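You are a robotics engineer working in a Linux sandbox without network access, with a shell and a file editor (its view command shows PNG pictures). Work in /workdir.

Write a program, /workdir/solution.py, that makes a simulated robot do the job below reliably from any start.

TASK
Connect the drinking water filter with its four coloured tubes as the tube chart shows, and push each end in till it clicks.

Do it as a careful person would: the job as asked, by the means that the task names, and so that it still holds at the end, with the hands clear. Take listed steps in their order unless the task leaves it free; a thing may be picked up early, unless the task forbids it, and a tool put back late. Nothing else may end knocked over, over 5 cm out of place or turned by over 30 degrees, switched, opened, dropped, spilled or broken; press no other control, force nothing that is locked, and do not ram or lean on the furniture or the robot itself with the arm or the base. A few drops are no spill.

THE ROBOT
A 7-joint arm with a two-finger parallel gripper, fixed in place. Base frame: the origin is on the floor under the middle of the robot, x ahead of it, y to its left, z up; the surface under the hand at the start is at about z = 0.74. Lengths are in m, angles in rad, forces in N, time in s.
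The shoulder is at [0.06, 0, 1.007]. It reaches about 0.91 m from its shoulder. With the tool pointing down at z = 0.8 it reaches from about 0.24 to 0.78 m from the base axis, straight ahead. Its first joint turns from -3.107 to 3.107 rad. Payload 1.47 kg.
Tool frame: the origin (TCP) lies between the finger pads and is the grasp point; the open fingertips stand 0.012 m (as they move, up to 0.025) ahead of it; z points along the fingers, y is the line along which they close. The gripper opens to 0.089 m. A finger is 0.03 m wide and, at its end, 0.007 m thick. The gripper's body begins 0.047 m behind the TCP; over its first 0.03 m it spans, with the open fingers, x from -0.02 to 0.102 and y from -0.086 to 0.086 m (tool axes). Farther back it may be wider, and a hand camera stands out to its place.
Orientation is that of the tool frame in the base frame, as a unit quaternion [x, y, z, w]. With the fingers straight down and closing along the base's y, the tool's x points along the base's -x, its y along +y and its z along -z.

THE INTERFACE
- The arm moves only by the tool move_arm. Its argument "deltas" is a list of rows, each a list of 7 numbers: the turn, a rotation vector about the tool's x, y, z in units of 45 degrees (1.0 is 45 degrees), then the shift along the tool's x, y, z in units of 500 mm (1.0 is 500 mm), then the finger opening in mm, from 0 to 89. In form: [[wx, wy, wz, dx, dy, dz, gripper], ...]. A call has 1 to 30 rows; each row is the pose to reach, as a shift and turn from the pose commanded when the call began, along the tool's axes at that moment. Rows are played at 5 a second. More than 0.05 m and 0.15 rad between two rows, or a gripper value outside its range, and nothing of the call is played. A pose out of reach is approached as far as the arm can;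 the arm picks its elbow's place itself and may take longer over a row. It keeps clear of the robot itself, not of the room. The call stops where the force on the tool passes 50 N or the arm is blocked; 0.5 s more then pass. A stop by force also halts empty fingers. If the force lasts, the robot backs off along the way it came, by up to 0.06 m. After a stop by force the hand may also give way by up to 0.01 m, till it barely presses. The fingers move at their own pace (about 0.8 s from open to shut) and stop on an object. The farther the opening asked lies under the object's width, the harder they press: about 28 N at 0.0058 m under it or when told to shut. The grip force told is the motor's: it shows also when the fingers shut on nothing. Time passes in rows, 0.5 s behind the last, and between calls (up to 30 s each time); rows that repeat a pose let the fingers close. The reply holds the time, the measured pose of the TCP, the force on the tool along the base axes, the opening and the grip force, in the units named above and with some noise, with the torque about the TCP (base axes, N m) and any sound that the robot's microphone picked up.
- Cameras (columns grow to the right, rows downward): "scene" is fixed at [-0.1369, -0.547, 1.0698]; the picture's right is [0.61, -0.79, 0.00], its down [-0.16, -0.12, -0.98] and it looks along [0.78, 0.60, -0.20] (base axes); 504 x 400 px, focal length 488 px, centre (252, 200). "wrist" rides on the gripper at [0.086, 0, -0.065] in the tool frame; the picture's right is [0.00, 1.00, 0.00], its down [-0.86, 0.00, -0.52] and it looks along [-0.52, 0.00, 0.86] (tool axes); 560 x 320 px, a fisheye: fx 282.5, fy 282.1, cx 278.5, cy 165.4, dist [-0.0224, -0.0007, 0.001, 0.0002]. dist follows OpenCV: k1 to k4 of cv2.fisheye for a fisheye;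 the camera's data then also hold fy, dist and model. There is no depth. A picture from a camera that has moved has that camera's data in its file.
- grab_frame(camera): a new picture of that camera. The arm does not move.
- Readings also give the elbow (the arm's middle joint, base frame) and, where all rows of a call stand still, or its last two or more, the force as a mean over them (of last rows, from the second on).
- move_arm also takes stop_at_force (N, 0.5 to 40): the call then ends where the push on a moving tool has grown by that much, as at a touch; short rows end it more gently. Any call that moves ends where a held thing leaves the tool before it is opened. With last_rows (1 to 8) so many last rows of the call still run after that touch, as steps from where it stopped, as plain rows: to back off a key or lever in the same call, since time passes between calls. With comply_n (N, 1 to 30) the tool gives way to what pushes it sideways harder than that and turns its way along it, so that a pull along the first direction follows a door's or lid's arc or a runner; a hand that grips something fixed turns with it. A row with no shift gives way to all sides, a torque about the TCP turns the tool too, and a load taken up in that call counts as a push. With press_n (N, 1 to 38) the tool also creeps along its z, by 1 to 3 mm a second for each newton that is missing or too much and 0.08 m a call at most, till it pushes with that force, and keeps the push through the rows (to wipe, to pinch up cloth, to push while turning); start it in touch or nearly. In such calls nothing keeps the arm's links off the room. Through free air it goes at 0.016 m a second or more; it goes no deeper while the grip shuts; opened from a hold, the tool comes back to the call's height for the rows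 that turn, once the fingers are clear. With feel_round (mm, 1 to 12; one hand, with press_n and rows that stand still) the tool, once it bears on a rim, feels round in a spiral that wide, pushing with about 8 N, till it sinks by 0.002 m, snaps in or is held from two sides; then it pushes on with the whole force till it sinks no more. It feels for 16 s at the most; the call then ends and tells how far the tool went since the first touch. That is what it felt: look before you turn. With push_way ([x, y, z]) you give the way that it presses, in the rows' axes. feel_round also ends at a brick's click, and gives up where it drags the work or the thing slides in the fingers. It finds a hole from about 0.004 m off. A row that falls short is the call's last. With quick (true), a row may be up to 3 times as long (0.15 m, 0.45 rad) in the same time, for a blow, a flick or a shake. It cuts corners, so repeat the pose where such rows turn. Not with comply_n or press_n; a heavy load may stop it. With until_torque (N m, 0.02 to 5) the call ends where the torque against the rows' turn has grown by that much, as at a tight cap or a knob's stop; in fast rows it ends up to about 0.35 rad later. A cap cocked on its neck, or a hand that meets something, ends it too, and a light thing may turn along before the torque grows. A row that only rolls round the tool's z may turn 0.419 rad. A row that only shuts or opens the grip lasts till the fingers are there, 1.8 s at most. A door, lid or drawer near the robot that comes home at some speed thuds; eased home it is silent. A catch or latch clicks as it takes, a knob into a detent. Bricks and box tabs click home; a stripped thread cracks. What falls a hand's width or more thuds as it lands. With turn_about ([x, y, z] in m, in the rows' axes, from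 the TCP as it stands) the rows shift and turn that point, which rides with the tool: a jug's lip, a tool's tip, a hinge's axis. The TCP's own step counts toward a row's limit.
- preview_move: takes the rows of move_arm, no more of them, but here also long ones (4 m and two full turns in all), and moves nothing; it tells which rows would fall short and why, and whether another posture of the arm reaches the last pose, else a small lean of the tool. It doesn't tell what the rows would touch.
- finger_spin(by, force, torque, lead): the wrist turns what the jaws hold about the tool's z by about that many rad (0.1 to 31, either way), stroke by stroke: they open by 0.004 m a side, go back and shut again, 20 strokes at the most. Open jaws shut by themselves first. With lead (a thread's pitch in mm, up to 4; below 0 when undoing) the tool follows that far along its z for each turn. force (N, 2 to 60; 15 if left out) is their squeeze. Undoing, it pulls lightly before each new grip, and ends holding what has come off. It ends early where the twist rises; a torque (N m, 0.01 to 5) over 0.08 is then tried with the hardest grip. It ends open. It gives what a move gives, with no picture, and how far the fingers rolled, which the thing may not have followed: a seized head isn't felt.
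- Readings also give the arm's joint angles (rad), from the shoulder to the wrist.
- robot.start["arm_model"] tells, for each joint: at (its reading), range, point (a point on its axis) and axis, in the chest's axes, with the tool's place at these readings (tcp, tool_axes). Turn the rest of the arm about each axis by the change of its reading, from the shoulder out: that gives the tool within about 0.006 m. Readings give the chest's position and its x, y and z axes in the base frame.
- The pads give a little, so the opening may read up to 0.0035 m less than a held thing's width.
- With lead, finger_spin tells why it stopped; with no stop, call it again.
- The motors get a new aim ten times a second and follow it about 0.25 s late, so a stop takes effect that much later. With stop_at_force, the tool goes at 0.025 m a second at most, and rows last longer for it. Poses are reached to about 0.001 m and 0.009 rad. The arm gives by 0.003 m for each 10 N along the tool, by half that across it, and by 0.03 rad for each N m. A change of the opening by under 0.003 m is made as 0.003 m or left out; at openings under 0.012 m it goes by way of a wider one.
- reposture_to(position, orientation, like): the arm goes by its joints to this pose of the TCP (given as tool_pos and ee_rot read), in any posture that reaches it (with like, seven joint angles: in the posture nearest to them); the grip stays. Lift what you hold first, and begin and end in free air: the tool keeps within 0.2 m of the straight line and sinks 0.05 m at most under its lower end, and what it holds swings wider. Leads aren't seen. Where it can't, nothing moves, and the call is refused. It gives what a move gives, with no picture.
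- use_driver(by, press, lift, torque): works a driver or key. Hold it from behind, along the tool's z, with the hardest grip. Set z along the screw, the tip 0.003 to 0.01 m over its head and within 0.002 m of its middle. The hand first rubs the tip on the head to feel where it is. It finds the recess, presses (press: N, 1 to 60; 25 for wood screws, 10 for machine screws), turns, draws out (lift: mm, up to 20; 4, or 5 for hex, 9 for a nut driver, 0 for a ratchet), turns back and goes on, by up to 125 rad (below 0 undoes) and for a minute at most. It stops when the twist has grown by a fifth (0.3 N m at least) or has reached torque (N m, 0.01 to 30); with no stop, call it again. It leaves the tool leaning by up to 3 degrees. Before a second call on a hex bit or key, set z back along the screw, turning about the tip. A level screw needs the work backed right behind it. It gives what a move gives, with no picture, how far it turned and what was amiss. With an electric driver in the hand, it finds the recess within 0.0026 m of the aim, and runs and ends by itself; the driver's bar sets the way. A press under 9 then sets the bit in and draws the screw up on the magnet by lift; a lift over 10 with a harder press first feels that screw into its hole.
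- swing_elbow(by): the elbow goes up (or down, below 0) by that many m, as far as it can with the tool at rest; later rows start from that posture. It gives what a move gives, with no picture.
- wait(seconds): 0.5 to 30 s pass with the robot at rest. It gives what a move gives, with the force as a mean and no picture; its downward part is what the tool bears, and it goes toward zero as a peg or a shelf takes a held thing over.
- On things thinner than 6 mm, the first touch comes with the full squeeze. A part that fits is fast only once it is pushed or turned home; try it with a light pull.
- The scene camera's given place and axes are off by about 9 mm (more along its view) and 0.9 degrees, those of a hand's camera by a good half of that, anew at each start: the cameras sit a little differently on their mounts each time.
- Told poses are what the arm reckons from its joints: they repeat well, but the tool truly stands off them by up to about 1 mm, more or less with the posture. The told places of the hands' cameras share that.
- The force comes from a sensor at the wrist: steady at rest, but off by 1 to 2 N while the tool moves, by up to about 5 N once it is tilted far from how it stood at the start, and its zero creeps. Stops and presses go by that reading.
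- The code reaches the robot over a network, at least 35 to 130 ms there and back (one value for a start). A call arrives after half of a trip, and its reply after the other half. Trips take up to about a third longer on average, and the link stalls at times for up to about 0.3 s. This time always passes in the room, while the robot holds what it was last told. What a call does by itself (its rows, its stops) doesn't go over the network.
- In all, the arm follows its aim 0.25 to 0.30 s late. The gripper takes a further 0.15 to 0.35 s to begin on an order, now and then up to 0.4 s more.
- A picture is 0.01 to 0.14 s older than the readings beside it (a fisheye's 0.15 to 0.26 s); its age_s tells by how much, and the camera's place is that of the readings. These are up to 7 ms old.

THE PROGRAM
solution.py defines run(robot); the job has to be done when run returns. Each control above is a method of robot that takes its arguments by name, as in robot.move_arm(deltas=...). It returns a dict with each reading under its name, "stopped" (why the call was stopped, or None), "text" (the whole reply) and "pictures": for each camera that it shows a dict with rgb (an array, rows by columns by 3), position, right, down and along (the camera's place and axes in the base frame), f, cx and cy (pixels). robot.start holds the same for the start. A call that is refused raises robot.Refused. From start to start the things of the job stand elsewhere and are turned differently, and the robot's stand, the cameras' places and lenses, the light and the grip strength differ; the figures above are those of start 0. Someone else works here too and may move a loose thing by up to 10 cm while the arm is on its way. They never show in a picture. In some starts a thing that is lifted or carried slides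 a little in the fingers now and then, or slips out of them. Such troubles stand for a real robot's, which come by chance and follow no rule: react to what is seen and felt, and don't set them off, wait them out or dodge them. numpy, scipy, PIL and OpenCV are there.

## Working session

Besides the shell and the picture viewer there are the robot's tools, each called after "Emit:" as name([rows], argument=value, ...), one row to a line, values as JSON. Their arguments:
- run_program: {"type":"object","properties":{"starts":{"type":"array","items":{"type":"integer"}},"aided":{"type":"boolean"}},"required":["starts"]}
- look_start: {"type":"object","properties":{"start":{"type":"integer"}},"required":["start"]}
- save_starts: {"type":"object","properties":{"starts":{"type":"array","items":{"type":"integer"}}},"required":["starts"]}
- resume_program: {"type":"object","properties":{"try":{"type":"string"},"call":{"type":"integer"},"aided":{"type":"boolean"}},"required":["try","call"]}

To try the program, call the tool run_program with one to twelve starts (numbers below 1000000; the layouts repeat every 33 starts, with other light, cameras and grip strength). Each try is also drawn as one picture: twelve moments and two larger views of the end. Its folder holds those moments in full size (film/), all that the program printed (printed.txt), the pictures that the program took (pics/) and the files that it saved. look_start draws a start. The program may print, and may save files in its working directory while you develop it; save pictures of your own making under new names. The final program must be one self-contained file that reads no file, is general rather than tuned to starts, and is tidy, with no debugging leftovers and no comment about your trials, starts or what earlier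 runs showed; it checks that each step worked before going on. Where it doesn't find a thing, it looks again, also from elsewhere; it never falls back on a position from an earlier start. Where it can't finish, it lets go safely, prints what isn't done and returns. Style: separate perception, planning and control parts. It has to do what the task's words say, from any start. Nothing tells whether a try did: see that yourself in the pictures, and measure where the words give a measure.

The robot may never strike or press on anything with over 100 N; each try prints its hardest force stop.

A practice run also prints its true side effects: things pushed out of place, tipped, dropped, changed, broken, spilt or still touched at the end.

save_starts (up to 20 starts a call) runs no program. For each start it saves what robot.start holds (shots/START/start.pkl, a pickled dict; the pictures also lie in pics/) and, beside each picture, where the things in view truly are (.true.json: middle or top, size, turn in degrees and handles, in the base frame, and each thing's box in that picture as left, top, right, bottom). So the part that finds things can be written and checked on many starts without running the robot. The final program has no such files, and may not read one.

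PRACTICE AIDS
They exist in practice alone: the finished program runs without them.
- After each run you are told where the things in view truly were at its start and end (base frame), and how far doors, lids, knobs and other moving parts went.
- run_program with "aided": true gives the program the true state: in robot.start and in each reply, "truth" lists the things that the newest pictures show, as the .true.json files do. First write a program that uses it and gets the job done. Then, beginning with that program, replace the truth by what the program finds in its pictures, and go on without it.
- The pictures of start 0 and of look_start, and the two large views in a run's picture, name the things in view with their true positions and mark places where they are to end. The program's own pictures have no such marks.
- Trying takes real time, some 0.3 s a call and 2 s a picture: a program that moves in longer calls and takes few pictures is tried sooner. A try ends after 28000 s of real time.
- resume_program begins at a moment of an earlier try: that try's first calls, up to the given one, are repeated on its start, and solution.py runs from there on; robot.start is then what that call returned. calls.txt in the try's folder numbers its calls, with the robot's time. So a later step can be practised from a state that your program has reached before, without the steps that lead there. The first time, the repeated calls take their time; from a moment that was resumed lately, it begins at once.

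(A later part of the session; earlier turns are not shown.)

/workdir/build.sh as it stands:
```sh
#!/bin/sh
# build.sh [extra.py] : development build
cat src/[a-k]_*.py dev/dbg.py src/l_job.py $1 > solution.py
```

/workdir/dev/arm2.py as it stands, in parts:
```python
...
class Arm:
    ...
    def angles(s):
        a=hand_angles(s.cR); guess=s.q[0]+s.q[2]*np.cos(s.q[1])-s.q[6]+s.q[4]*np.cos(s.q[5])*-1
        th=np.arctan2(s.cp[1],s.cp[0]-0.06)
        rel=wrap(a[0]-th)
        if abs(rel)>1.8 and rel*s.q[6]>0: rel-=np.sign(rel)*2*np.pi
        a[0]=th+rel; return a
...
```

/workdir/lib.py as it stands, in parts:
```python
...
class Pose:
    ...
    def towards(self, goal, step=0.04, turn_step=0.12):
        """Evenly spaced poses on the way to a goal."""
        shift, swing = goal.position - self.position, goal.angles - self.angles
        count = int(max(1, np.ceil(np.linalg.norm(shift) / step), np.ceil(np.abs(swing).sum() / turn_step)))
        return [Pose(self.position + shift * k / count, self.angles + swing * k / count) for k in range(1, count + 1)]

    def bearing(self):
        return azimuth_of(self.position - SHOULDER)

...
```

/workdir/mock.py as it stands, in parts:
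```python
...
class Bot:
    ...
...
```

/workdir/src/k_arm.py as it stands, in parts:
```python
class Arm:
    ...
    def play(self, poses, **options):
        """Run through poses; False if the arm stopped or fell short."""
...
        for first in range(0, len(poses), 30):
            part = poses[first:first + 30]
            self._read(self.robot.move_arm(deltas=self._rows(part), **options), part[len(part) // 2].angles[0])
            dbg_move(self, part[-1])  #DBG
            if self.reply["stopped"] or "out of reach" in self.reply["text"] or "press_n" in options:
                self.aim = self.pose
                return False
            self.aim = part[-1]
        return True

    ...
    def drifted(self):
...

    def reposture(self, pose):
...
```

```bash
            if plan: print(" plan %.1f %.1f lean %.0f" % (plan[0], plan[1].cost, np.degrees(plan[1].hold.lean)), np.degrees(plan[1].pose.angles).round(), plan[2])  #DBG
            if plan and (plan[0] < 9 or moved):
                break
            self.move_tube(tube, ends, views, room)
        else:
            raise Trouble("no end can be taken")
        _, grasp, side = plan
        self.take(tube, grasp, views, room)
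        self.lift(tube, HOVER_PITCH)
        _, port, azimuth = planner.best(self.hold, side)
        print(" first", port, round(np.degrees(azimuth)), side)  #DBG
        hover = Pose.holding(self.hold.shoulder, self.scene.filter.port(port) + UP * 0.12, [azimuth, HOVER_PITCH])
        self.carry(carry_path(self.hold, self.arm.aim, hover, self.scene.filter) + [hover] * 3)
        view = self.eyes.look()
        self.dbg_held(tube, view)  #DBG
        shoulder = self.hold.end(self.arm.pose).shoulder
        areas = {s: colour_near(view, tube.colour, hanging_end(tube, shoulder, hanging_azimuth(azimuth, s), room).middle, 0.04) for s in (1, -1)}
        print(" areas", {s: round(a * 1e6) for s, a in areas.items()})  #DBG
        top = self.aim_at(port, view)
        self.scene.hanging[tube] = hanging_end(tube, top, hanging_azimuth(azimuth, side), room)
        self.insert(tube, port, top, azimuth)

    def plug_second(self, tube):
        (end,), views = self.locate(tube)
        (plug,), (port,) = self.scene.plugs(tube), set(tube.ports) - self.scene.plugged
        self.scene.hanging[tube], top = end, self.scene.filter.port(port)
        plan = plan_second(tube, end, plug, top, self.scene.room(without=tube), failed=self.failed)
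        if plan is None:
            raise Trouble("the free end cannot be reached")
        _, grasp, around, azimuth = plan
        print(" second %s %.1f %.1f lean %.0f" % (port, plan[0], grasp.cost, np.degrees(grasp.hold.lean)), np.degrees(grasp.pose.angles).round(), "round %.0f to %.0f" % (np.degrees(around), np.degrees(azimuth)))  #DBG
        self.take(tube, grasp, views, self.scene.room())
        path = swing_path(self.hold, self.arm.aim, plug, top, around, azimuth, 0.07)
        hover = Pose.holding(self.hold.shoulder, top + UP * 0.07, [azimuth, HOVER_PITCH])
        self.carry(through(self.arm.aim, self.arm.aim.shifted(UP * 0.02), *path[:-1], hover) + [hover] * 3, stop_at_force=5)
        view = self.eyes.look()
        self.dbg_held(tube, view)  #DBG
        self.insert(tube, port, self.aim_at(port, view), azimuth)

    def aim_at(self, port, view):
        """The top of a port, from a view close over it."""
        fitted, rings = refit_filter([view], self.scene.filter, (0.008, 0.003))
        pixel = find_ring(view, fitted.port(port), 0.003)
        print(" aim", rings, ((fitted.pose - self.scene.filter.pose) * 1000).round(1), pixel is not None and ((view.on_level(pixel, fitted.pose[2]) - self.scene.filter.port(port)) * 1000).round(1))  #DBG
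        if pixel is None and rings < 2:
            raise Trouble("the port is not where it was")
        if rings >= 3:
            self.scene.filter = fitted
        return fitted.port(port) if pixel is None else view.on_level(pixel, fitted.pose[2])

    def height_over(self, top):
        print("   h", ((self.hold.end(self.arm.pose).shoulder - top) * 1000).round(1))  #DBG
        return self.hold.end(self.arm.pose).shoulder[2] - top[2]

    def clicked(self):
        return "heard" in self.arm.reply["text"] and any(sound in self.arm.reply["text"] for sound in ("snap", "click"))

    def find_hole(self, top, azimuth):
        """Set the stem into a port's hole; True if it has clicked home already."""
        for offset in (0.0, 0.007, -0.007):
            above = self.hold.upright(top + offset * heading(azimuth) + UP * (STEM_LENGTH + 0.007), azimuth)
            self.carry(self.arm.aim.towards(above, 0.02) + [above])
            touched = not self.arm.go(above.shifted(-UP * 0.021), step=0.002, stop_at_force=3)
            self.check_hold()
            if touched and not self.clicked() and self.height_over(top) > 0.0135:
                self.arm.play([self.arm.aim] * 3, press_n=13, feel_round=6, push_way=(-self.arm.aim.frame[2]).tolist())
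            if self.clicked() or touched and 0.0025 < self.height_over(top) <= 0.0135:
                return self.clicked()
            self.arm.go(self.arm.aim.shifted(UP * (0.023 - self.height_over(top))), step=0.01)
        raise Trouble("the port's hole was not found")

    def push(self, top, lowest, limit):
        """Push down in steps till the click, a height or a force, and ease off; True if it clicked."""
        step = max(self.height_over(top) - lowest, 0.004)
        for _ in range(8):
            moved = self.arm.go(self.arm.aim.shifted(self.arm.force * [1, 1, 0] * 0.0001 - UP * step), step=0.0025, rest=1)
            clicked, step = self.clicked(), 0.004
            if clicked or not moved or self.height_over(top) < lowest or self.arm.force[2] > limit:
                break
        self.arm.go(self.arm.pose)
        return clicked or self.clicked()

    def press_home(self, top, azimuth):
        """Push on the back of a sleeve with the fingers close round the tube; True if it clicked."""
        hold = Hold([0.011, 0.0, 0.025], max(-self.arm.aim.angles[1], 0.5))
        above = hold.upright(top + UP * (SLEEVE_LENGTH + STEM_LENGTH + 0.003), azimuth)
        self.arm.go(above, rest=1, step=0.01)
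        self.arm.grip(0.01)
        self.hold = hold
        touched = not self.arm.go(above.shifted(-UP * 0.022), step=0.002, stop_at_force=3)
        clicked = touched and self.push(top, SLEEVE_LENGTH - 0.001, 39)
        self.arm.grip(OPENING)
        return clicked

    def insert(self, tube, port, top, azimuth):
        clicked = self.find_hole(top, azimuth) or self.push(top, 0.002, 26)
        self.arm.grip(OPENING)
        clicked = clicked or self.press_home(top, azimuth)
        self.hold = None
        self.scene.plugged.add(port)
        self.failed.clear()
        self.arm.go(self.arm.aim.backed(0.1).in_reach(), rest=1, stop_at_force=4)
        height = plug_height(self.eyes.look(), tube.colour, top)
        print(" PLUGGED", tube.colour, port, clicked, height)  #DBG
        dbg_end(End(top, -UP), tube.colour, "plug")  #DBG


def run(robot):
    Job(robot).run()
E
python3 - <<'E'
p='/workdir/dev/dbg.py'; s=open(p).read()
s=s.replace('''def dbg_pic(arm, reply, mount, cast, name, cam='wrist'):
''','''def dbg_state(job):
    DBG['states'] = DBG.get('states', 0) + 1
    sc = job.scene
    print(' STATE', DBG['states'], 'call', DBG.get('calls'))
    pickle.dump(dict(mount=job.eyes.mount, cast=job.eyes.cast, pose=sc.filter.pose, plugged=sc.plugged, places={t.colour: p for t, p in sc.places.items()}, hanging={t.colour: (e.shoulder, e.axis) for t, e in sc.hanging.items()}, az=job.arm.aim.angles[0]), open('state%02d.pk' % DBG['states'], 'wb'))
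def dbg_pic(arm, reply, mount, cast, name=None, cam='wrist'):
    f = sys._getframe(2)
    while f.f_code.co_name in ('look_from', '<listcomp>'): f = f.f_back
    name = name or f.f_code.co_name
''')
open(p,'w').write(s)
E
cat > mock.py <<'E'
import sys,json,pickle,io,contextlib,time,numpy as np
from scipy.spatial.transform import Rotation as Ro
import solution as S, kin
from solution import *
class Refused(Exception): pass
class Bot:
    Refused=Refused
    def __init__(s,n,log):
        s.st=pickle.load(open(f'shots/{n}/start.pkl','rb')); s.q=np.array(s.st['joint angles']); s.t=0; s.w=0.088; s.log=log; s.calls=0; s.pics=0
        x,R,_,_=kin.fk(s.q); s.cmd=(x,R); s.start=s.reply(''); s.job=None
    def reply(s,text,stopped=None):
        x,R,_,P=kin.fk(s.q)
        return dict(t=s.t,tool_pos=x,ee_rot=Ro.from_matrix(R).as_quat(),contact_force=[0,0,0],ft_torque=[0,0,0],gripper_width=s.w,grip_force=0,stopped=stopped,text=text,elbow=P[3],**{'joint angles':s.q.copy()})
    def step(s,x,R):
        q=s.q
        for i in range(6):
            p,F,J,_=kin.fk(q); e=np.r_[x-p,cv2.Rodrigues(R@F.T)[0].ravel()]
            if np.abs(e).max()<2e-4: break
            W=np.ones(7)
            for k in range(3):
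                dq=(W[:,None]*J.T)@np.linalg.solve(J@(W[:,None]*J.T)+1e-5*np.eye(6),e)*(0.5 if i==0 else 1)
                bad=(q+dq<kin.LIM[:,0])|(q+dq>kin.LIM[:,1])
                if not (bad&(W>0)).any(): break
                W[bad]=0
            q=np.clip(q+dq,kin.LIM[:,0],kin.LIM[:,1])
        s.q=q; p,F,J,P=kin.fk(q)
        return np.linalg.norm(x-p)<0.003 and np.linalg.norm(cv2.Rodrigues(R@F.T)[0])<0.04,P
    def move_arm(s,deltas,stop_at_force=None,**o):
        x0,R0=s.cmd; s.calls+=1; s.t+=0.7; px,pR=x0,R0; poses=[]; text=''
        for r in deltas:
            x=x0+R0@np.array(r[3:6])*0.5; R=R0@turn(np.array(r[:3])*np.pi/4)
            d=np.linalg.norm(x-px); assert d<0.0501 and np.linalg.norm(cv2.Rodrigues(R@pR.T)[0])<0.151,('row too long',d)
            s.t+=max(0.2,d/0.025 if stop_at_force else 0); ok,P=s.step(x,R); px,pR=x,R; poses.append(Pose(x,hand_angles(R)))
            s.log.posture(s.q,P)
            if not ok:
                text='out of reach'; s.log.note('OOR q %s'%s.q.round(1)); px,pR=kin.fk(s.q)[:2]; break
        s.cmd=(px,pR); s.w=0.0167 if r[6]==0 else r[6]/1000; s.log.path(poses)
        return s.reply(text)
    def reposture_to(s,position,orientation,like):
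        q0=s.q; s.q=np.array(like); x,R=np.array(position),Ro.from_quat(orientation).as_matrix(); p,F,_,_=kin.fk(s.q)
        for k in np.linspace(0.1,1,10): s.step(p+(x-p)*k,turn(cv2.Rodrigues(R@F.T)[0].ravel()*k)@F)
        s.cmd=(x,R); s.t+=1+np.abs(s.q-q0).max()/0.8; s.calls+=1; s.log.reps+=1
        return s.reply('')
def where():
    f=sys._getframe(1); n=[]
    while f:
        if f.f_code.co_filename.endswith('solution.py') and f.f_code.co_name not in('play','go','carry','look_from','<listcomp>','run','connect','connect_all','grip'): n.append(f.f_code.co_name)
        f=f.f_back
    return '/'.join(n[::-1][:2])
class Log:
    def __init__(s): s.notes={}; s.reps=0; s.job=None; s.tube=''
    def note(s,t,key=None,val=0):
        k=(s.tube,where(),key or t[:3])
        if k not in s.notes or val>s.notes[k][0]: s.notes[k]=(val,t)
    def posture(s,q,P):
        m=np.minimum(q-kin.LIM[:,0],kin.LIM[:,1]-q)
        if m.min()<0.02: s.note('limit q%d'%(m.argmin()+1))
        if P[3][2]<1.0: s.note('elbow %.2f'%P[3][2],val=-P[3][2])
    def path(s,poses):
        j=s.job
        if not j or not j.scene: return
        w=where(); own=next((t for t in TUBES if t.colour==s.tube),None)
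        room=j.scene.room(without=own if j.arm.opening==0 or 'insert' in w else None); so,sf=room.gaps(poses)
        if so[:,PADS:].min()<0.002 or so.min()<-0.003 and 'take' not in w: s.note('solid %.0f'%(so.min()*1000),val=-so.min())
        if sf.min()<-0.002 and 'first/take' not in w and 'move_tube' not in w and 'first/lift' not in w: s.note('soft %.0f ball %d'%(sf.min()*1000,sf.min(0).argmin()),'soft',val=-sf.min())
def trial(n,seed=0,verbose=False):
    rng=np.random.default_rng(seed*100+n); log=Log(); bot=Bot(n,log); T={}
    for c in('scene','wrist'):
        for t in json.load(open(f'shots/{n}/pics/000_{c}.true.json'))['things']: T[(t['name'],tuple(t['centre']))]=t
    T=list(T.values()); f=[t for t in T if 'filter' in t['name']]
    if not f: return
    F=Filter([*f[0]['centre'][:2],0.8163,np.radians(f[0]['yaw']+90)])
    ends={t.colour:[End(np.r_[e['centre'][:2],0.7474]+heading(np.radians(e['yaw']-90))*0.0054,heading(np.radians(e['yaw']-90)),0.85) for e in T if e['name']==t.colour+' tube end'] for t in TUBES}
    job=Job(bot); log.job=job
    class V: 
        def __init__(s): s.place=job.arm.pose.at(CAMERA_AT)
    def look(self): bot.pics+=1; return V()
    Eyes.look=look; S.search_filter=lambda v:F; S.calibrate=lambda v,r:(np.zeros(6),F); S.white_balance=lambda v,f:1
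    S.likely_places=lambda v,c,r,a:[np.mean([e.middle for e in ends[c]],0)]
    def note(self,views):
        for t in TUBES:
            if not self.plugs(t): self.lying[t]=np.concatenate([arch(*ends[t.colour],t.length)]+[np.linspace(e.shoulder,e.shoulder-0.03*e.axis,8) for e in ends[t.colour]])
    Scene.note=note
    def find(views,c,a):
        t=next(t for t in TUBES if t.colour==c)
        if job.scene.plugs(t):
            p=job.scene.plugs(t)[0]; h=job.scene.hanging[t]; e=hanging_end(t,p.shoulder,azimuth_of(h.shoulder-p.shoulder)+rng.normal()*0.25,job.scene.room()); e.match=0.85; return [e]
        return ends[c]
    S.find_ends=find; S.fit_end=lambda v,e,c,l=None:e; S.overlap=lambda e,p:1; S.patch_of=lambda *a:0; S.colour_near=lambda *a:0; S.plug_height=lambda *a:0.0
    S.dbg_end=S.dbg_move=S.dbg_state=lambda *a,**k:0; Job.dbg_held=lambda *a:0; S.fit_held=lambda v,c,e,a:e
    Job.aim_at=lambda self,port,view:F.port(port)
    def find_hole(self,top,az): self.arm.go(self.hold.upright(top+UP*0.02,az),self.hold.upright(top,az)); bot.t+=10; return True
    Job.find_hole=find_hole
    def lay(self,tube):
        h=self.hold; ORIG['lay'](self,tube); e=h.end(self.arm.pose); e=End(np.r_[e.shoulder[:2],0.7474],e.axis*[1,1,0],0.85)
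        ends[tube.colour]=[e,End(e.shoulder+np.cross(UP,e.axis)*0.044*rng.choice([-1,1]),e.axis,0.85)]
    Job.lay_down=lay
    def connect(self,tube): log.tube=tube.colour; print('\n   ',tube.colour[0],end=' '); ORIG['connect'](self,tube)
    Job.connect=connect
    out=io.StringIO(); t0=time.time()
    with contextlib.redirect_stdout(out): job.run()
    print('==',n,'F',F.pose[:2],'t %.0f calls %d pics %d reps %d done %d cpu %.0f'%(bot.t,bot.calls,bot.pics,log.reps,len(job.scene.plugged),time.time()-t0))
    txt=out.getvalue()
    if verbose:
        import re
        txt=re.sub(r' (areas|PLUGGED).*\n','',txt); print(re.sub(' +',' ',txt.replace('\n   ','@').replace('\n',' |')).replace('@','\n  ').strip('\n'))
    else:
        for l in txt.split('\n'):
            if 'tube:' in l or ' move' in l: print('   ',l.strip())
    for k,(v,t) in log.notes.items(): print('    !',k[0],k[1],t)
ORIG=dict(lay=Job.lay_down,connect=Job.connect)
if __name__=='__main__':
    for n in sys.argv[2:]: trial(int(n),verbose=sys.argv[1]=='v')
E
sh build.sh; sh mklib.sh; python3 mock.py v 4 0 12 22
```

```text
== 4 F [0.549 0.005] t 320 calls 84 pics 44 reps 1 done 4 cpu 8
   y plan 4.2 2.0 lean 45 [196. 45. -0.] 1 | first CARBON IN 165 1 | second SEDIMENT OUT 1.4 0.4 lean 32 [125. -40. 21.] round -125 to -90 |
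   g plan 4.7 1.1 lean 39 [-179. 51. -0.] -1 | first CARBON OUT 142 -1 | second POLISH IN 2.4 0.3 lean 32 [-168. -45. -17.] round 225 to 158 |
   r plan 3.9 2.1 lean 45 [-166. 45. -0.] 1 |red tube: something is in the fingers' way | plan 4.5 2.4 lean 32 [-166. 58. -0.] -1 |red tube: something is in the fingers' way | plan 6.9 5.1 lean 45 [-166. 45. -0.] 1 |red tube: something is in the fingers' way |
   b plan 2.7 1.2 lean 45 [180. 45. 0.] -1 |blue tube: something is in the fingers' way | plan 3.5 1.1 lean 39 [179. 51. 0.] 1 |blue tube: something is in the fingers' way | plan 5.5 4.1 lean 39 [180. 51. 0.] -1 |blue tube: something is in the fingers' way |
    ! green plug_second soft -17 ball 20
    ! red plug_first/take limit q5
    ! red plug_first/take elbow 0.94
    ! red plug_first/take OOR q [-0.6  1.6  0.2  0.1  2.2 -1.6 -1.4]
    ! red let_go OOR q [-0.4  1.4 -0.4  0.5  2.8 -1.5 -1.2]
    ! red plug_first/locate OOR q [-0.4  1.3 -0.1  0.6  2.6 -1.5 -1.1]
    ! red plug_first/locate limit q5
    ! blue plug_first/locate OOR q [-0.7  1.2  0.   0.5  2.9 -1.6 -1.1]
    ! blue plug_first/take limit q6
    ! blue plug_first/take OOR q [-0.7  1.   0.1  0.6  2.9 -1.6 -1.1]
    ! blue let_go limit q5
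    ! blue plug_first/locate limit q5
    ! blue let_go OOR q [-0.2  1.5  2.   2.1  1.9 -1.6 -3.1]
    ! blue  limit q7
    ! blue  OOR q [-0.2  1.3  2.   2.   2.  -1.6 -3.1]Traceback (most recent call last):
  File "/workdir/mock.py", line 113, in <module>
    for n in sys.argv[2:]: trial(int(n),verbose=sys.argv[1]=='v')
                           ~~~~~^^^^^^^^^^^^^^^^^^^^^^^^^^^^^^^^^
  File "/workdir/mock.py", line 101, in trial
    with contextlib.redirect_stdout(out): job.run()
                                          ~~~~~~~^^
  File "/workdir/solution.py", line 1150, in run
    self.connect_all()
    ~~~~~~~~~~~~~~~~^^
  File "/workdir/solution.py", line 1154, in connect_all
    self.connect(tube)
    ~~~~~~~~~~~~^^^^^^
  File "/workdir/mock.py", line 98, in connect
    def connect(self,tube): log.tube=tube.colour; print('\n   ',tube.colour[0],end=' '); ORIG['connect'](self,tube)
                                                                                         ~~~~~~~~~~~~~~~^^^^^^^^^^^
  File "/workdir/solution.py", line 1162, in connect
    self.plug_first(tube)
    ~~~~~~~~~~~~~~~^^^^^^
  File "/workdir/solution.py", line 1281, in plug_first
    ends, views = self.locate(tube)
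                  ~~~~~~~~~~~^^^^^^
  File "/workdir/solution.py", line 1203, in locate
    self.straighten(poses[0], room)
    ~~~~~~~~~~~~~~~^^^^^^^^^^^^^^^^
  File "/workdir/solution.py", line 1180, in straighten
    if self.arm.drifted() and self.arm.play(plan_route(self.arm.aim, station_over(self.arm.aim), room)):
                              ~~~~~~~~~~~~~^^^^^^^^^^^^^^^^^^^^^^^^^^^^^^^^^^^^^^^^^^^^^^^^^^^^^^^^^^^^
  File "/workdir/solution.py", line 1024, in play
    self._read(self.robot.move_arm(deltas=self._rows(part), **options), part[len(part) // 2].angles[0])
               ~~~~~~~~~~~~~~~~~~~^^^^^^^^^^^^^^^^^^^^^^^^^^^^^^^^^^^^
  File "/workdir/mock.py", line 32, in move_arm
    d=np.linalg.norm(x-px); assert d<0.0501 and np.linalg.norm(cv2.Rodrigues(R@pR.T)[0])<0.151,('row too long',d)
                                   ^^^^^^^^^^^^^^^^^^^^^^^^^^^^^^^^^^^^^^^^^^^^^^^^^^^^^^^^^^^
AssertionError: ('row too long', np.float64(0.05455320881627789))
```

```bash
cd /workdir && python3 - <<'E'
p='src/k_arm.py'; s=open(p).read()
s=s.replace('''        for first in range(0, len(poses), 30):
''','''        poses = [pose for a, b in zip([self.aim] + poses, poses) for pose in a.towards(b, 0.048, 0.145)]
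        for first in range(0, len(poses), 30):
''')
s=s.replace('''        """Whether the elbow has wandered off the arm's upright plane, as it does over many moves."""
        return abs(self.reply["joint angles"][2]) > 0.8
''','''        """Whether the elbow or the wrist has wandered off the upright posture, as they do over many moves."""
        joints = self.reply["joint angles"]
        return abs(joints[2]) > 0.8 or abs(joints[4]) > 1.2 or abs(joints[6] + self.aim.angles[0] - self.aim.bearing()) > 1.0
''')
open(p,'w').write(s)
E
sh build.sh; timeout 500 python3 mock.py v 4 0 12 22 1 3
```

```text
== 4 F [0.549 0.005] t 320 calls 90 pics 44 reps 2 done 4 cpu 7
   y plan 4.2 2.0 lean 45 [196. 45. -0.] 1 | first CARBON IN 165 1 | second SEDIMENT OUT 1.4 0.4 lean 32 [125. -40. 21.] round -125 to -90 |
   g plan 4.7 1.1 lean 39 [-179. 51. -0.] -1 | first CARBON OUT 142 -1 | second POLISH IN 2.4 0.3 lean 32 [-168. -45. -17.] round 225 to 158 |
   r plan 3.9 2.1 lean 45 [-166. 45. -0.] 1 |red tube: something is in the fingers' way | plan 4.5 2.4 lean 32 [-166. 58. -0.] -1 |red tube: something is in the fingers' way | plan 6.9 5.1 lean 45 [-166. 45. -0.] 1 |red tube: something is in the fingers' way |
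   b plan 2.7 1.2 lean 45 [180. 45. 0.] -1 |blue tube: something is in the fingers' way | plan 3.5 1.1 lean 39 [179. 51. 0.] 1 |blue tube: something is in the fingers' way | plan 5.5 4.1 lean 39 [180. 51. 0.] -1 |blue tube: something is in the fingers' way |
    ! green plug_second soft -17 ball 20
    ! red plug_first/take elbow 0.96
    ! red plug_first/take OOR q [-0.6  1.6  0.3  0.2  2.1 -1.6 -1.3]
    ! red let_go OOR q [-0.4  1.4 -0.4  0.5  2.8 -1.5 -1.2]
    ! red plug_first/locate limit q5
    ! red plug_first/locate OOR q [-0.9  0.5  0.2  1.   3.1 -1.6 -1.5]
    ! blue plug_first/locate limit q5
    ! blue plug_first/locate OOR q [-0.9  0.5  0.2  1.   3.  -1.6 -1.1]
    ! blue plug_first/take limit q7
    ! blue plug_first/take OOR q [-0.3  1.4  1.7  2.   1.7 -1.1 -3.1]
    ! blue let_go limit q7
    ! blue let_go elbow 0.97
    ! blue let_go OOR q [-0.1  1.5  2.   2.1  1.8 -1.7 -3.1]
    ! blue  limit q7
    ! blue  OOR q [-0.1  1.4  2.   2.1  2.  -1.7 -3.1]
== 0 F [0.552 0.044] t 592 calls 138 pics 55 reps 5 done 8 cpu 7
   y move 1.3 85.0 [167. 5. 0.] | plan 3.3 1.1 lean 39 [-90. 51. -0.] 1 | first CARBON IN 165 1 | second SEDIMENT OUT 1.5 0.4 lean 32 [143. -36. 22.] round -133 to -90 |
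   g plan 5.4 1.2 lean 45 [-151. 45. -0.] 1 | first POLISH IN -112 1 | second CARBON OUT 3.2 0.4 lean 32 [ 81. -40. -21.] round -227 to -158 |
   r move 1.0 85.0 [-153. 5. -0.] | plan 3.4 1.4 lean 32 [90. 58. 0.] 1 | first SUPPLY 172 1 | second SEDIMENT IN 0.9 0.1 lean 32 [ 93. -41. 4.] round -93 to -68 |
   b move 1.1 85.0 [199. 5. -0.] | plan 2.8 1.4 lean 32 [-90. 58. -0.] -1 | first POLISH OUT -150 -1 | second TAP 0.4 0.1 lean 32 [-75. -40. -6.] round 20 to -98 |
    ! green plug_second soft -16 ball 22
== 12 F [ 0.674 -0.049] t 522 calls 119 pics 52 reps 5 done 8 cpu 7
   y plan 4.3 1.7 lean 45 [174. 45. 0.] 1 |yellow tube: something is in the fingers' way | plan 7.3 4.7 lean 45 [174. 45. 0.] 1 | first CARBON IN 158 1 | second SEDIMENT OUT 1.7 0.4 lean 32 [156. -30. 22.] round -128 to -135 |
   g plan 4.0 1.1 lean 39 [-175. 51. -0.] -1 | first POLISH IN 90 -1 | second CARBON OUT 2.1 0.7 lean 32 [-80. -40. 21.] round 78 to -112 |
   r move 1.6 105.00000000000001 [-203. -15. 0.] | plan 5.9 1.1 lean 39 [90. 51. 0.] -1 | first SUPPLY 98 -1 | second SEDIMENT IN 3.5 0.1 lean 32 [-138. -41. 2.] round 127 to 105 |
   b plan 6.2 3.2 lean 53 [192. 37. -0.] -1 | first POLISH OUT -165 -1 | second TAP 1.9 0.9 lean 39 [-126. -40. -12.] round 16 to -135 |
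    ! yellow plug_first/take limit q5
    ! yellow plug_first/take OOR q [-0.   1.2  0.3  1.  -3.1 -1.7  0.5]
    ! yellow let_go limit q5
    ! yellow let_go OOR q [-0.   1.1  0.2  1.1 -3.1 -1.7  0.4]
    ! yellow plug_first/locate limit q5
    ! red plug_second soft -18 ball 35
== 22 F [ 0.61  -0.054] t 516 calls 116 pics 49 reps 5 done 8 cpu 6
   y move 1.3 105.00000000000001 [144. -15. 0.] | plan 3.4 1.1 lean 39 [-90. 51. -0.] 1 | first CARBON IN 158 1 | second SEDIMENT OUT 1.6 0.4 lean 32 [139. -30. 22.] round -113 to -120 |
   g plan 5.3 1.4 lean 45 [-187. 45. 0.] 1 | first POLISH IN -120 1 | second CARBON OUT 2.2 0.6 lean 32 [169. -45. 17.] round -194 to -165 |
   r plan 6.3 3.0 lean 53 [-162. 37. -0.] 1 | first SUPPLY 158 1 | second SEDIMENT IN 2.3 0.6 lean 39 [102. -44. 10.] round -70 to -75 |
   b plan 3.0 1.1 lean 39 [181. 51. -0.] -1 | first POLISH OUT -165 -1 | second TAP 1.1 0.8 lean 32 [-107. -36. -10.] round 17 to -128 |
    ! green plug_second soft -18 ball 35
    ! red plug_second/insert soft -11 ball 27
== 1 F [ 0.593 -0.001] t 505 calls 116 pics 52 reps 2 done 8 cpu 6
   y plan 4.2 1.9 lean 45 [157. 45. 0.] 1 | first CARBON IN 165 1 | second SEDIMENT OUT 1.5 0.4 lean 32 [129. -43. 19.] round -138 to -105 |
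   g plan 4.0 1.1 lean 39 [-180. 51. 0.] -1 | first POLISH IN 90 -1 | second CARBON OUT 1.7 0.4 lean 32 [-73. -36. 22.] round 84 to -82 |
   r move 1.3 105.00000000000001 [-192. -15. 0.] | plan 3.7 1.1 lean 39 [90. 51. 0.] 1 | first SUPPLY 172 1 | second SEDIMENT IN 1.6 0.2 lean 32 [ 95. -39. 8.] round -70 to -68 |
   b move 1.3 105.00000000000001 [156. -15. 0.] | plan 3.0 1.4 lean 32 [-90. 58. -0.] -1 | first POLISH OUT -158 -1 | second TAP 0.6 0.3 lean 32 [-86. -39. -8.] round 22 to -112 |
== 3 F [0.552 0.047] t 479 calls 108 pics 49 reps 3 done 8 cpu 5
   y plan 5.4 3.2 lean 53 [187. 37. -0.] 1 | first CARBON IN 165 1 | second SEDIMENT OUT 1.7 0.3 lean 32 [142. -45. 17.] round -162 to -142 |
   g plan 7.0 3.4 lean 53 [-193. 37. 0.] 1 | first POLISH IN 150 1 | second CARBON OUT 2.6 1.8 lean 32 [102. -33. 22.] round -81 to -68 |
   r plan 3.0 1.1 lean 39 [-178. 51. -0.] 1 | first SUPPLY 172 1 | second SEDIMENT IN 0.9 0.1 lean 32 [ 87. -41. 2.] round -95 to -60 |
   b move 1.5 85.0 [201. 5. -0.] | plan 2.5 1.1 lean 39 [-90. 51. -0.] -1 | first POLISH OUT -142 -1 | second TAP 0.4 0.1 lean 32 [-80. -40. -6.] round 26 to -98 |
    ! green plug_second soft -17 ball 25
```

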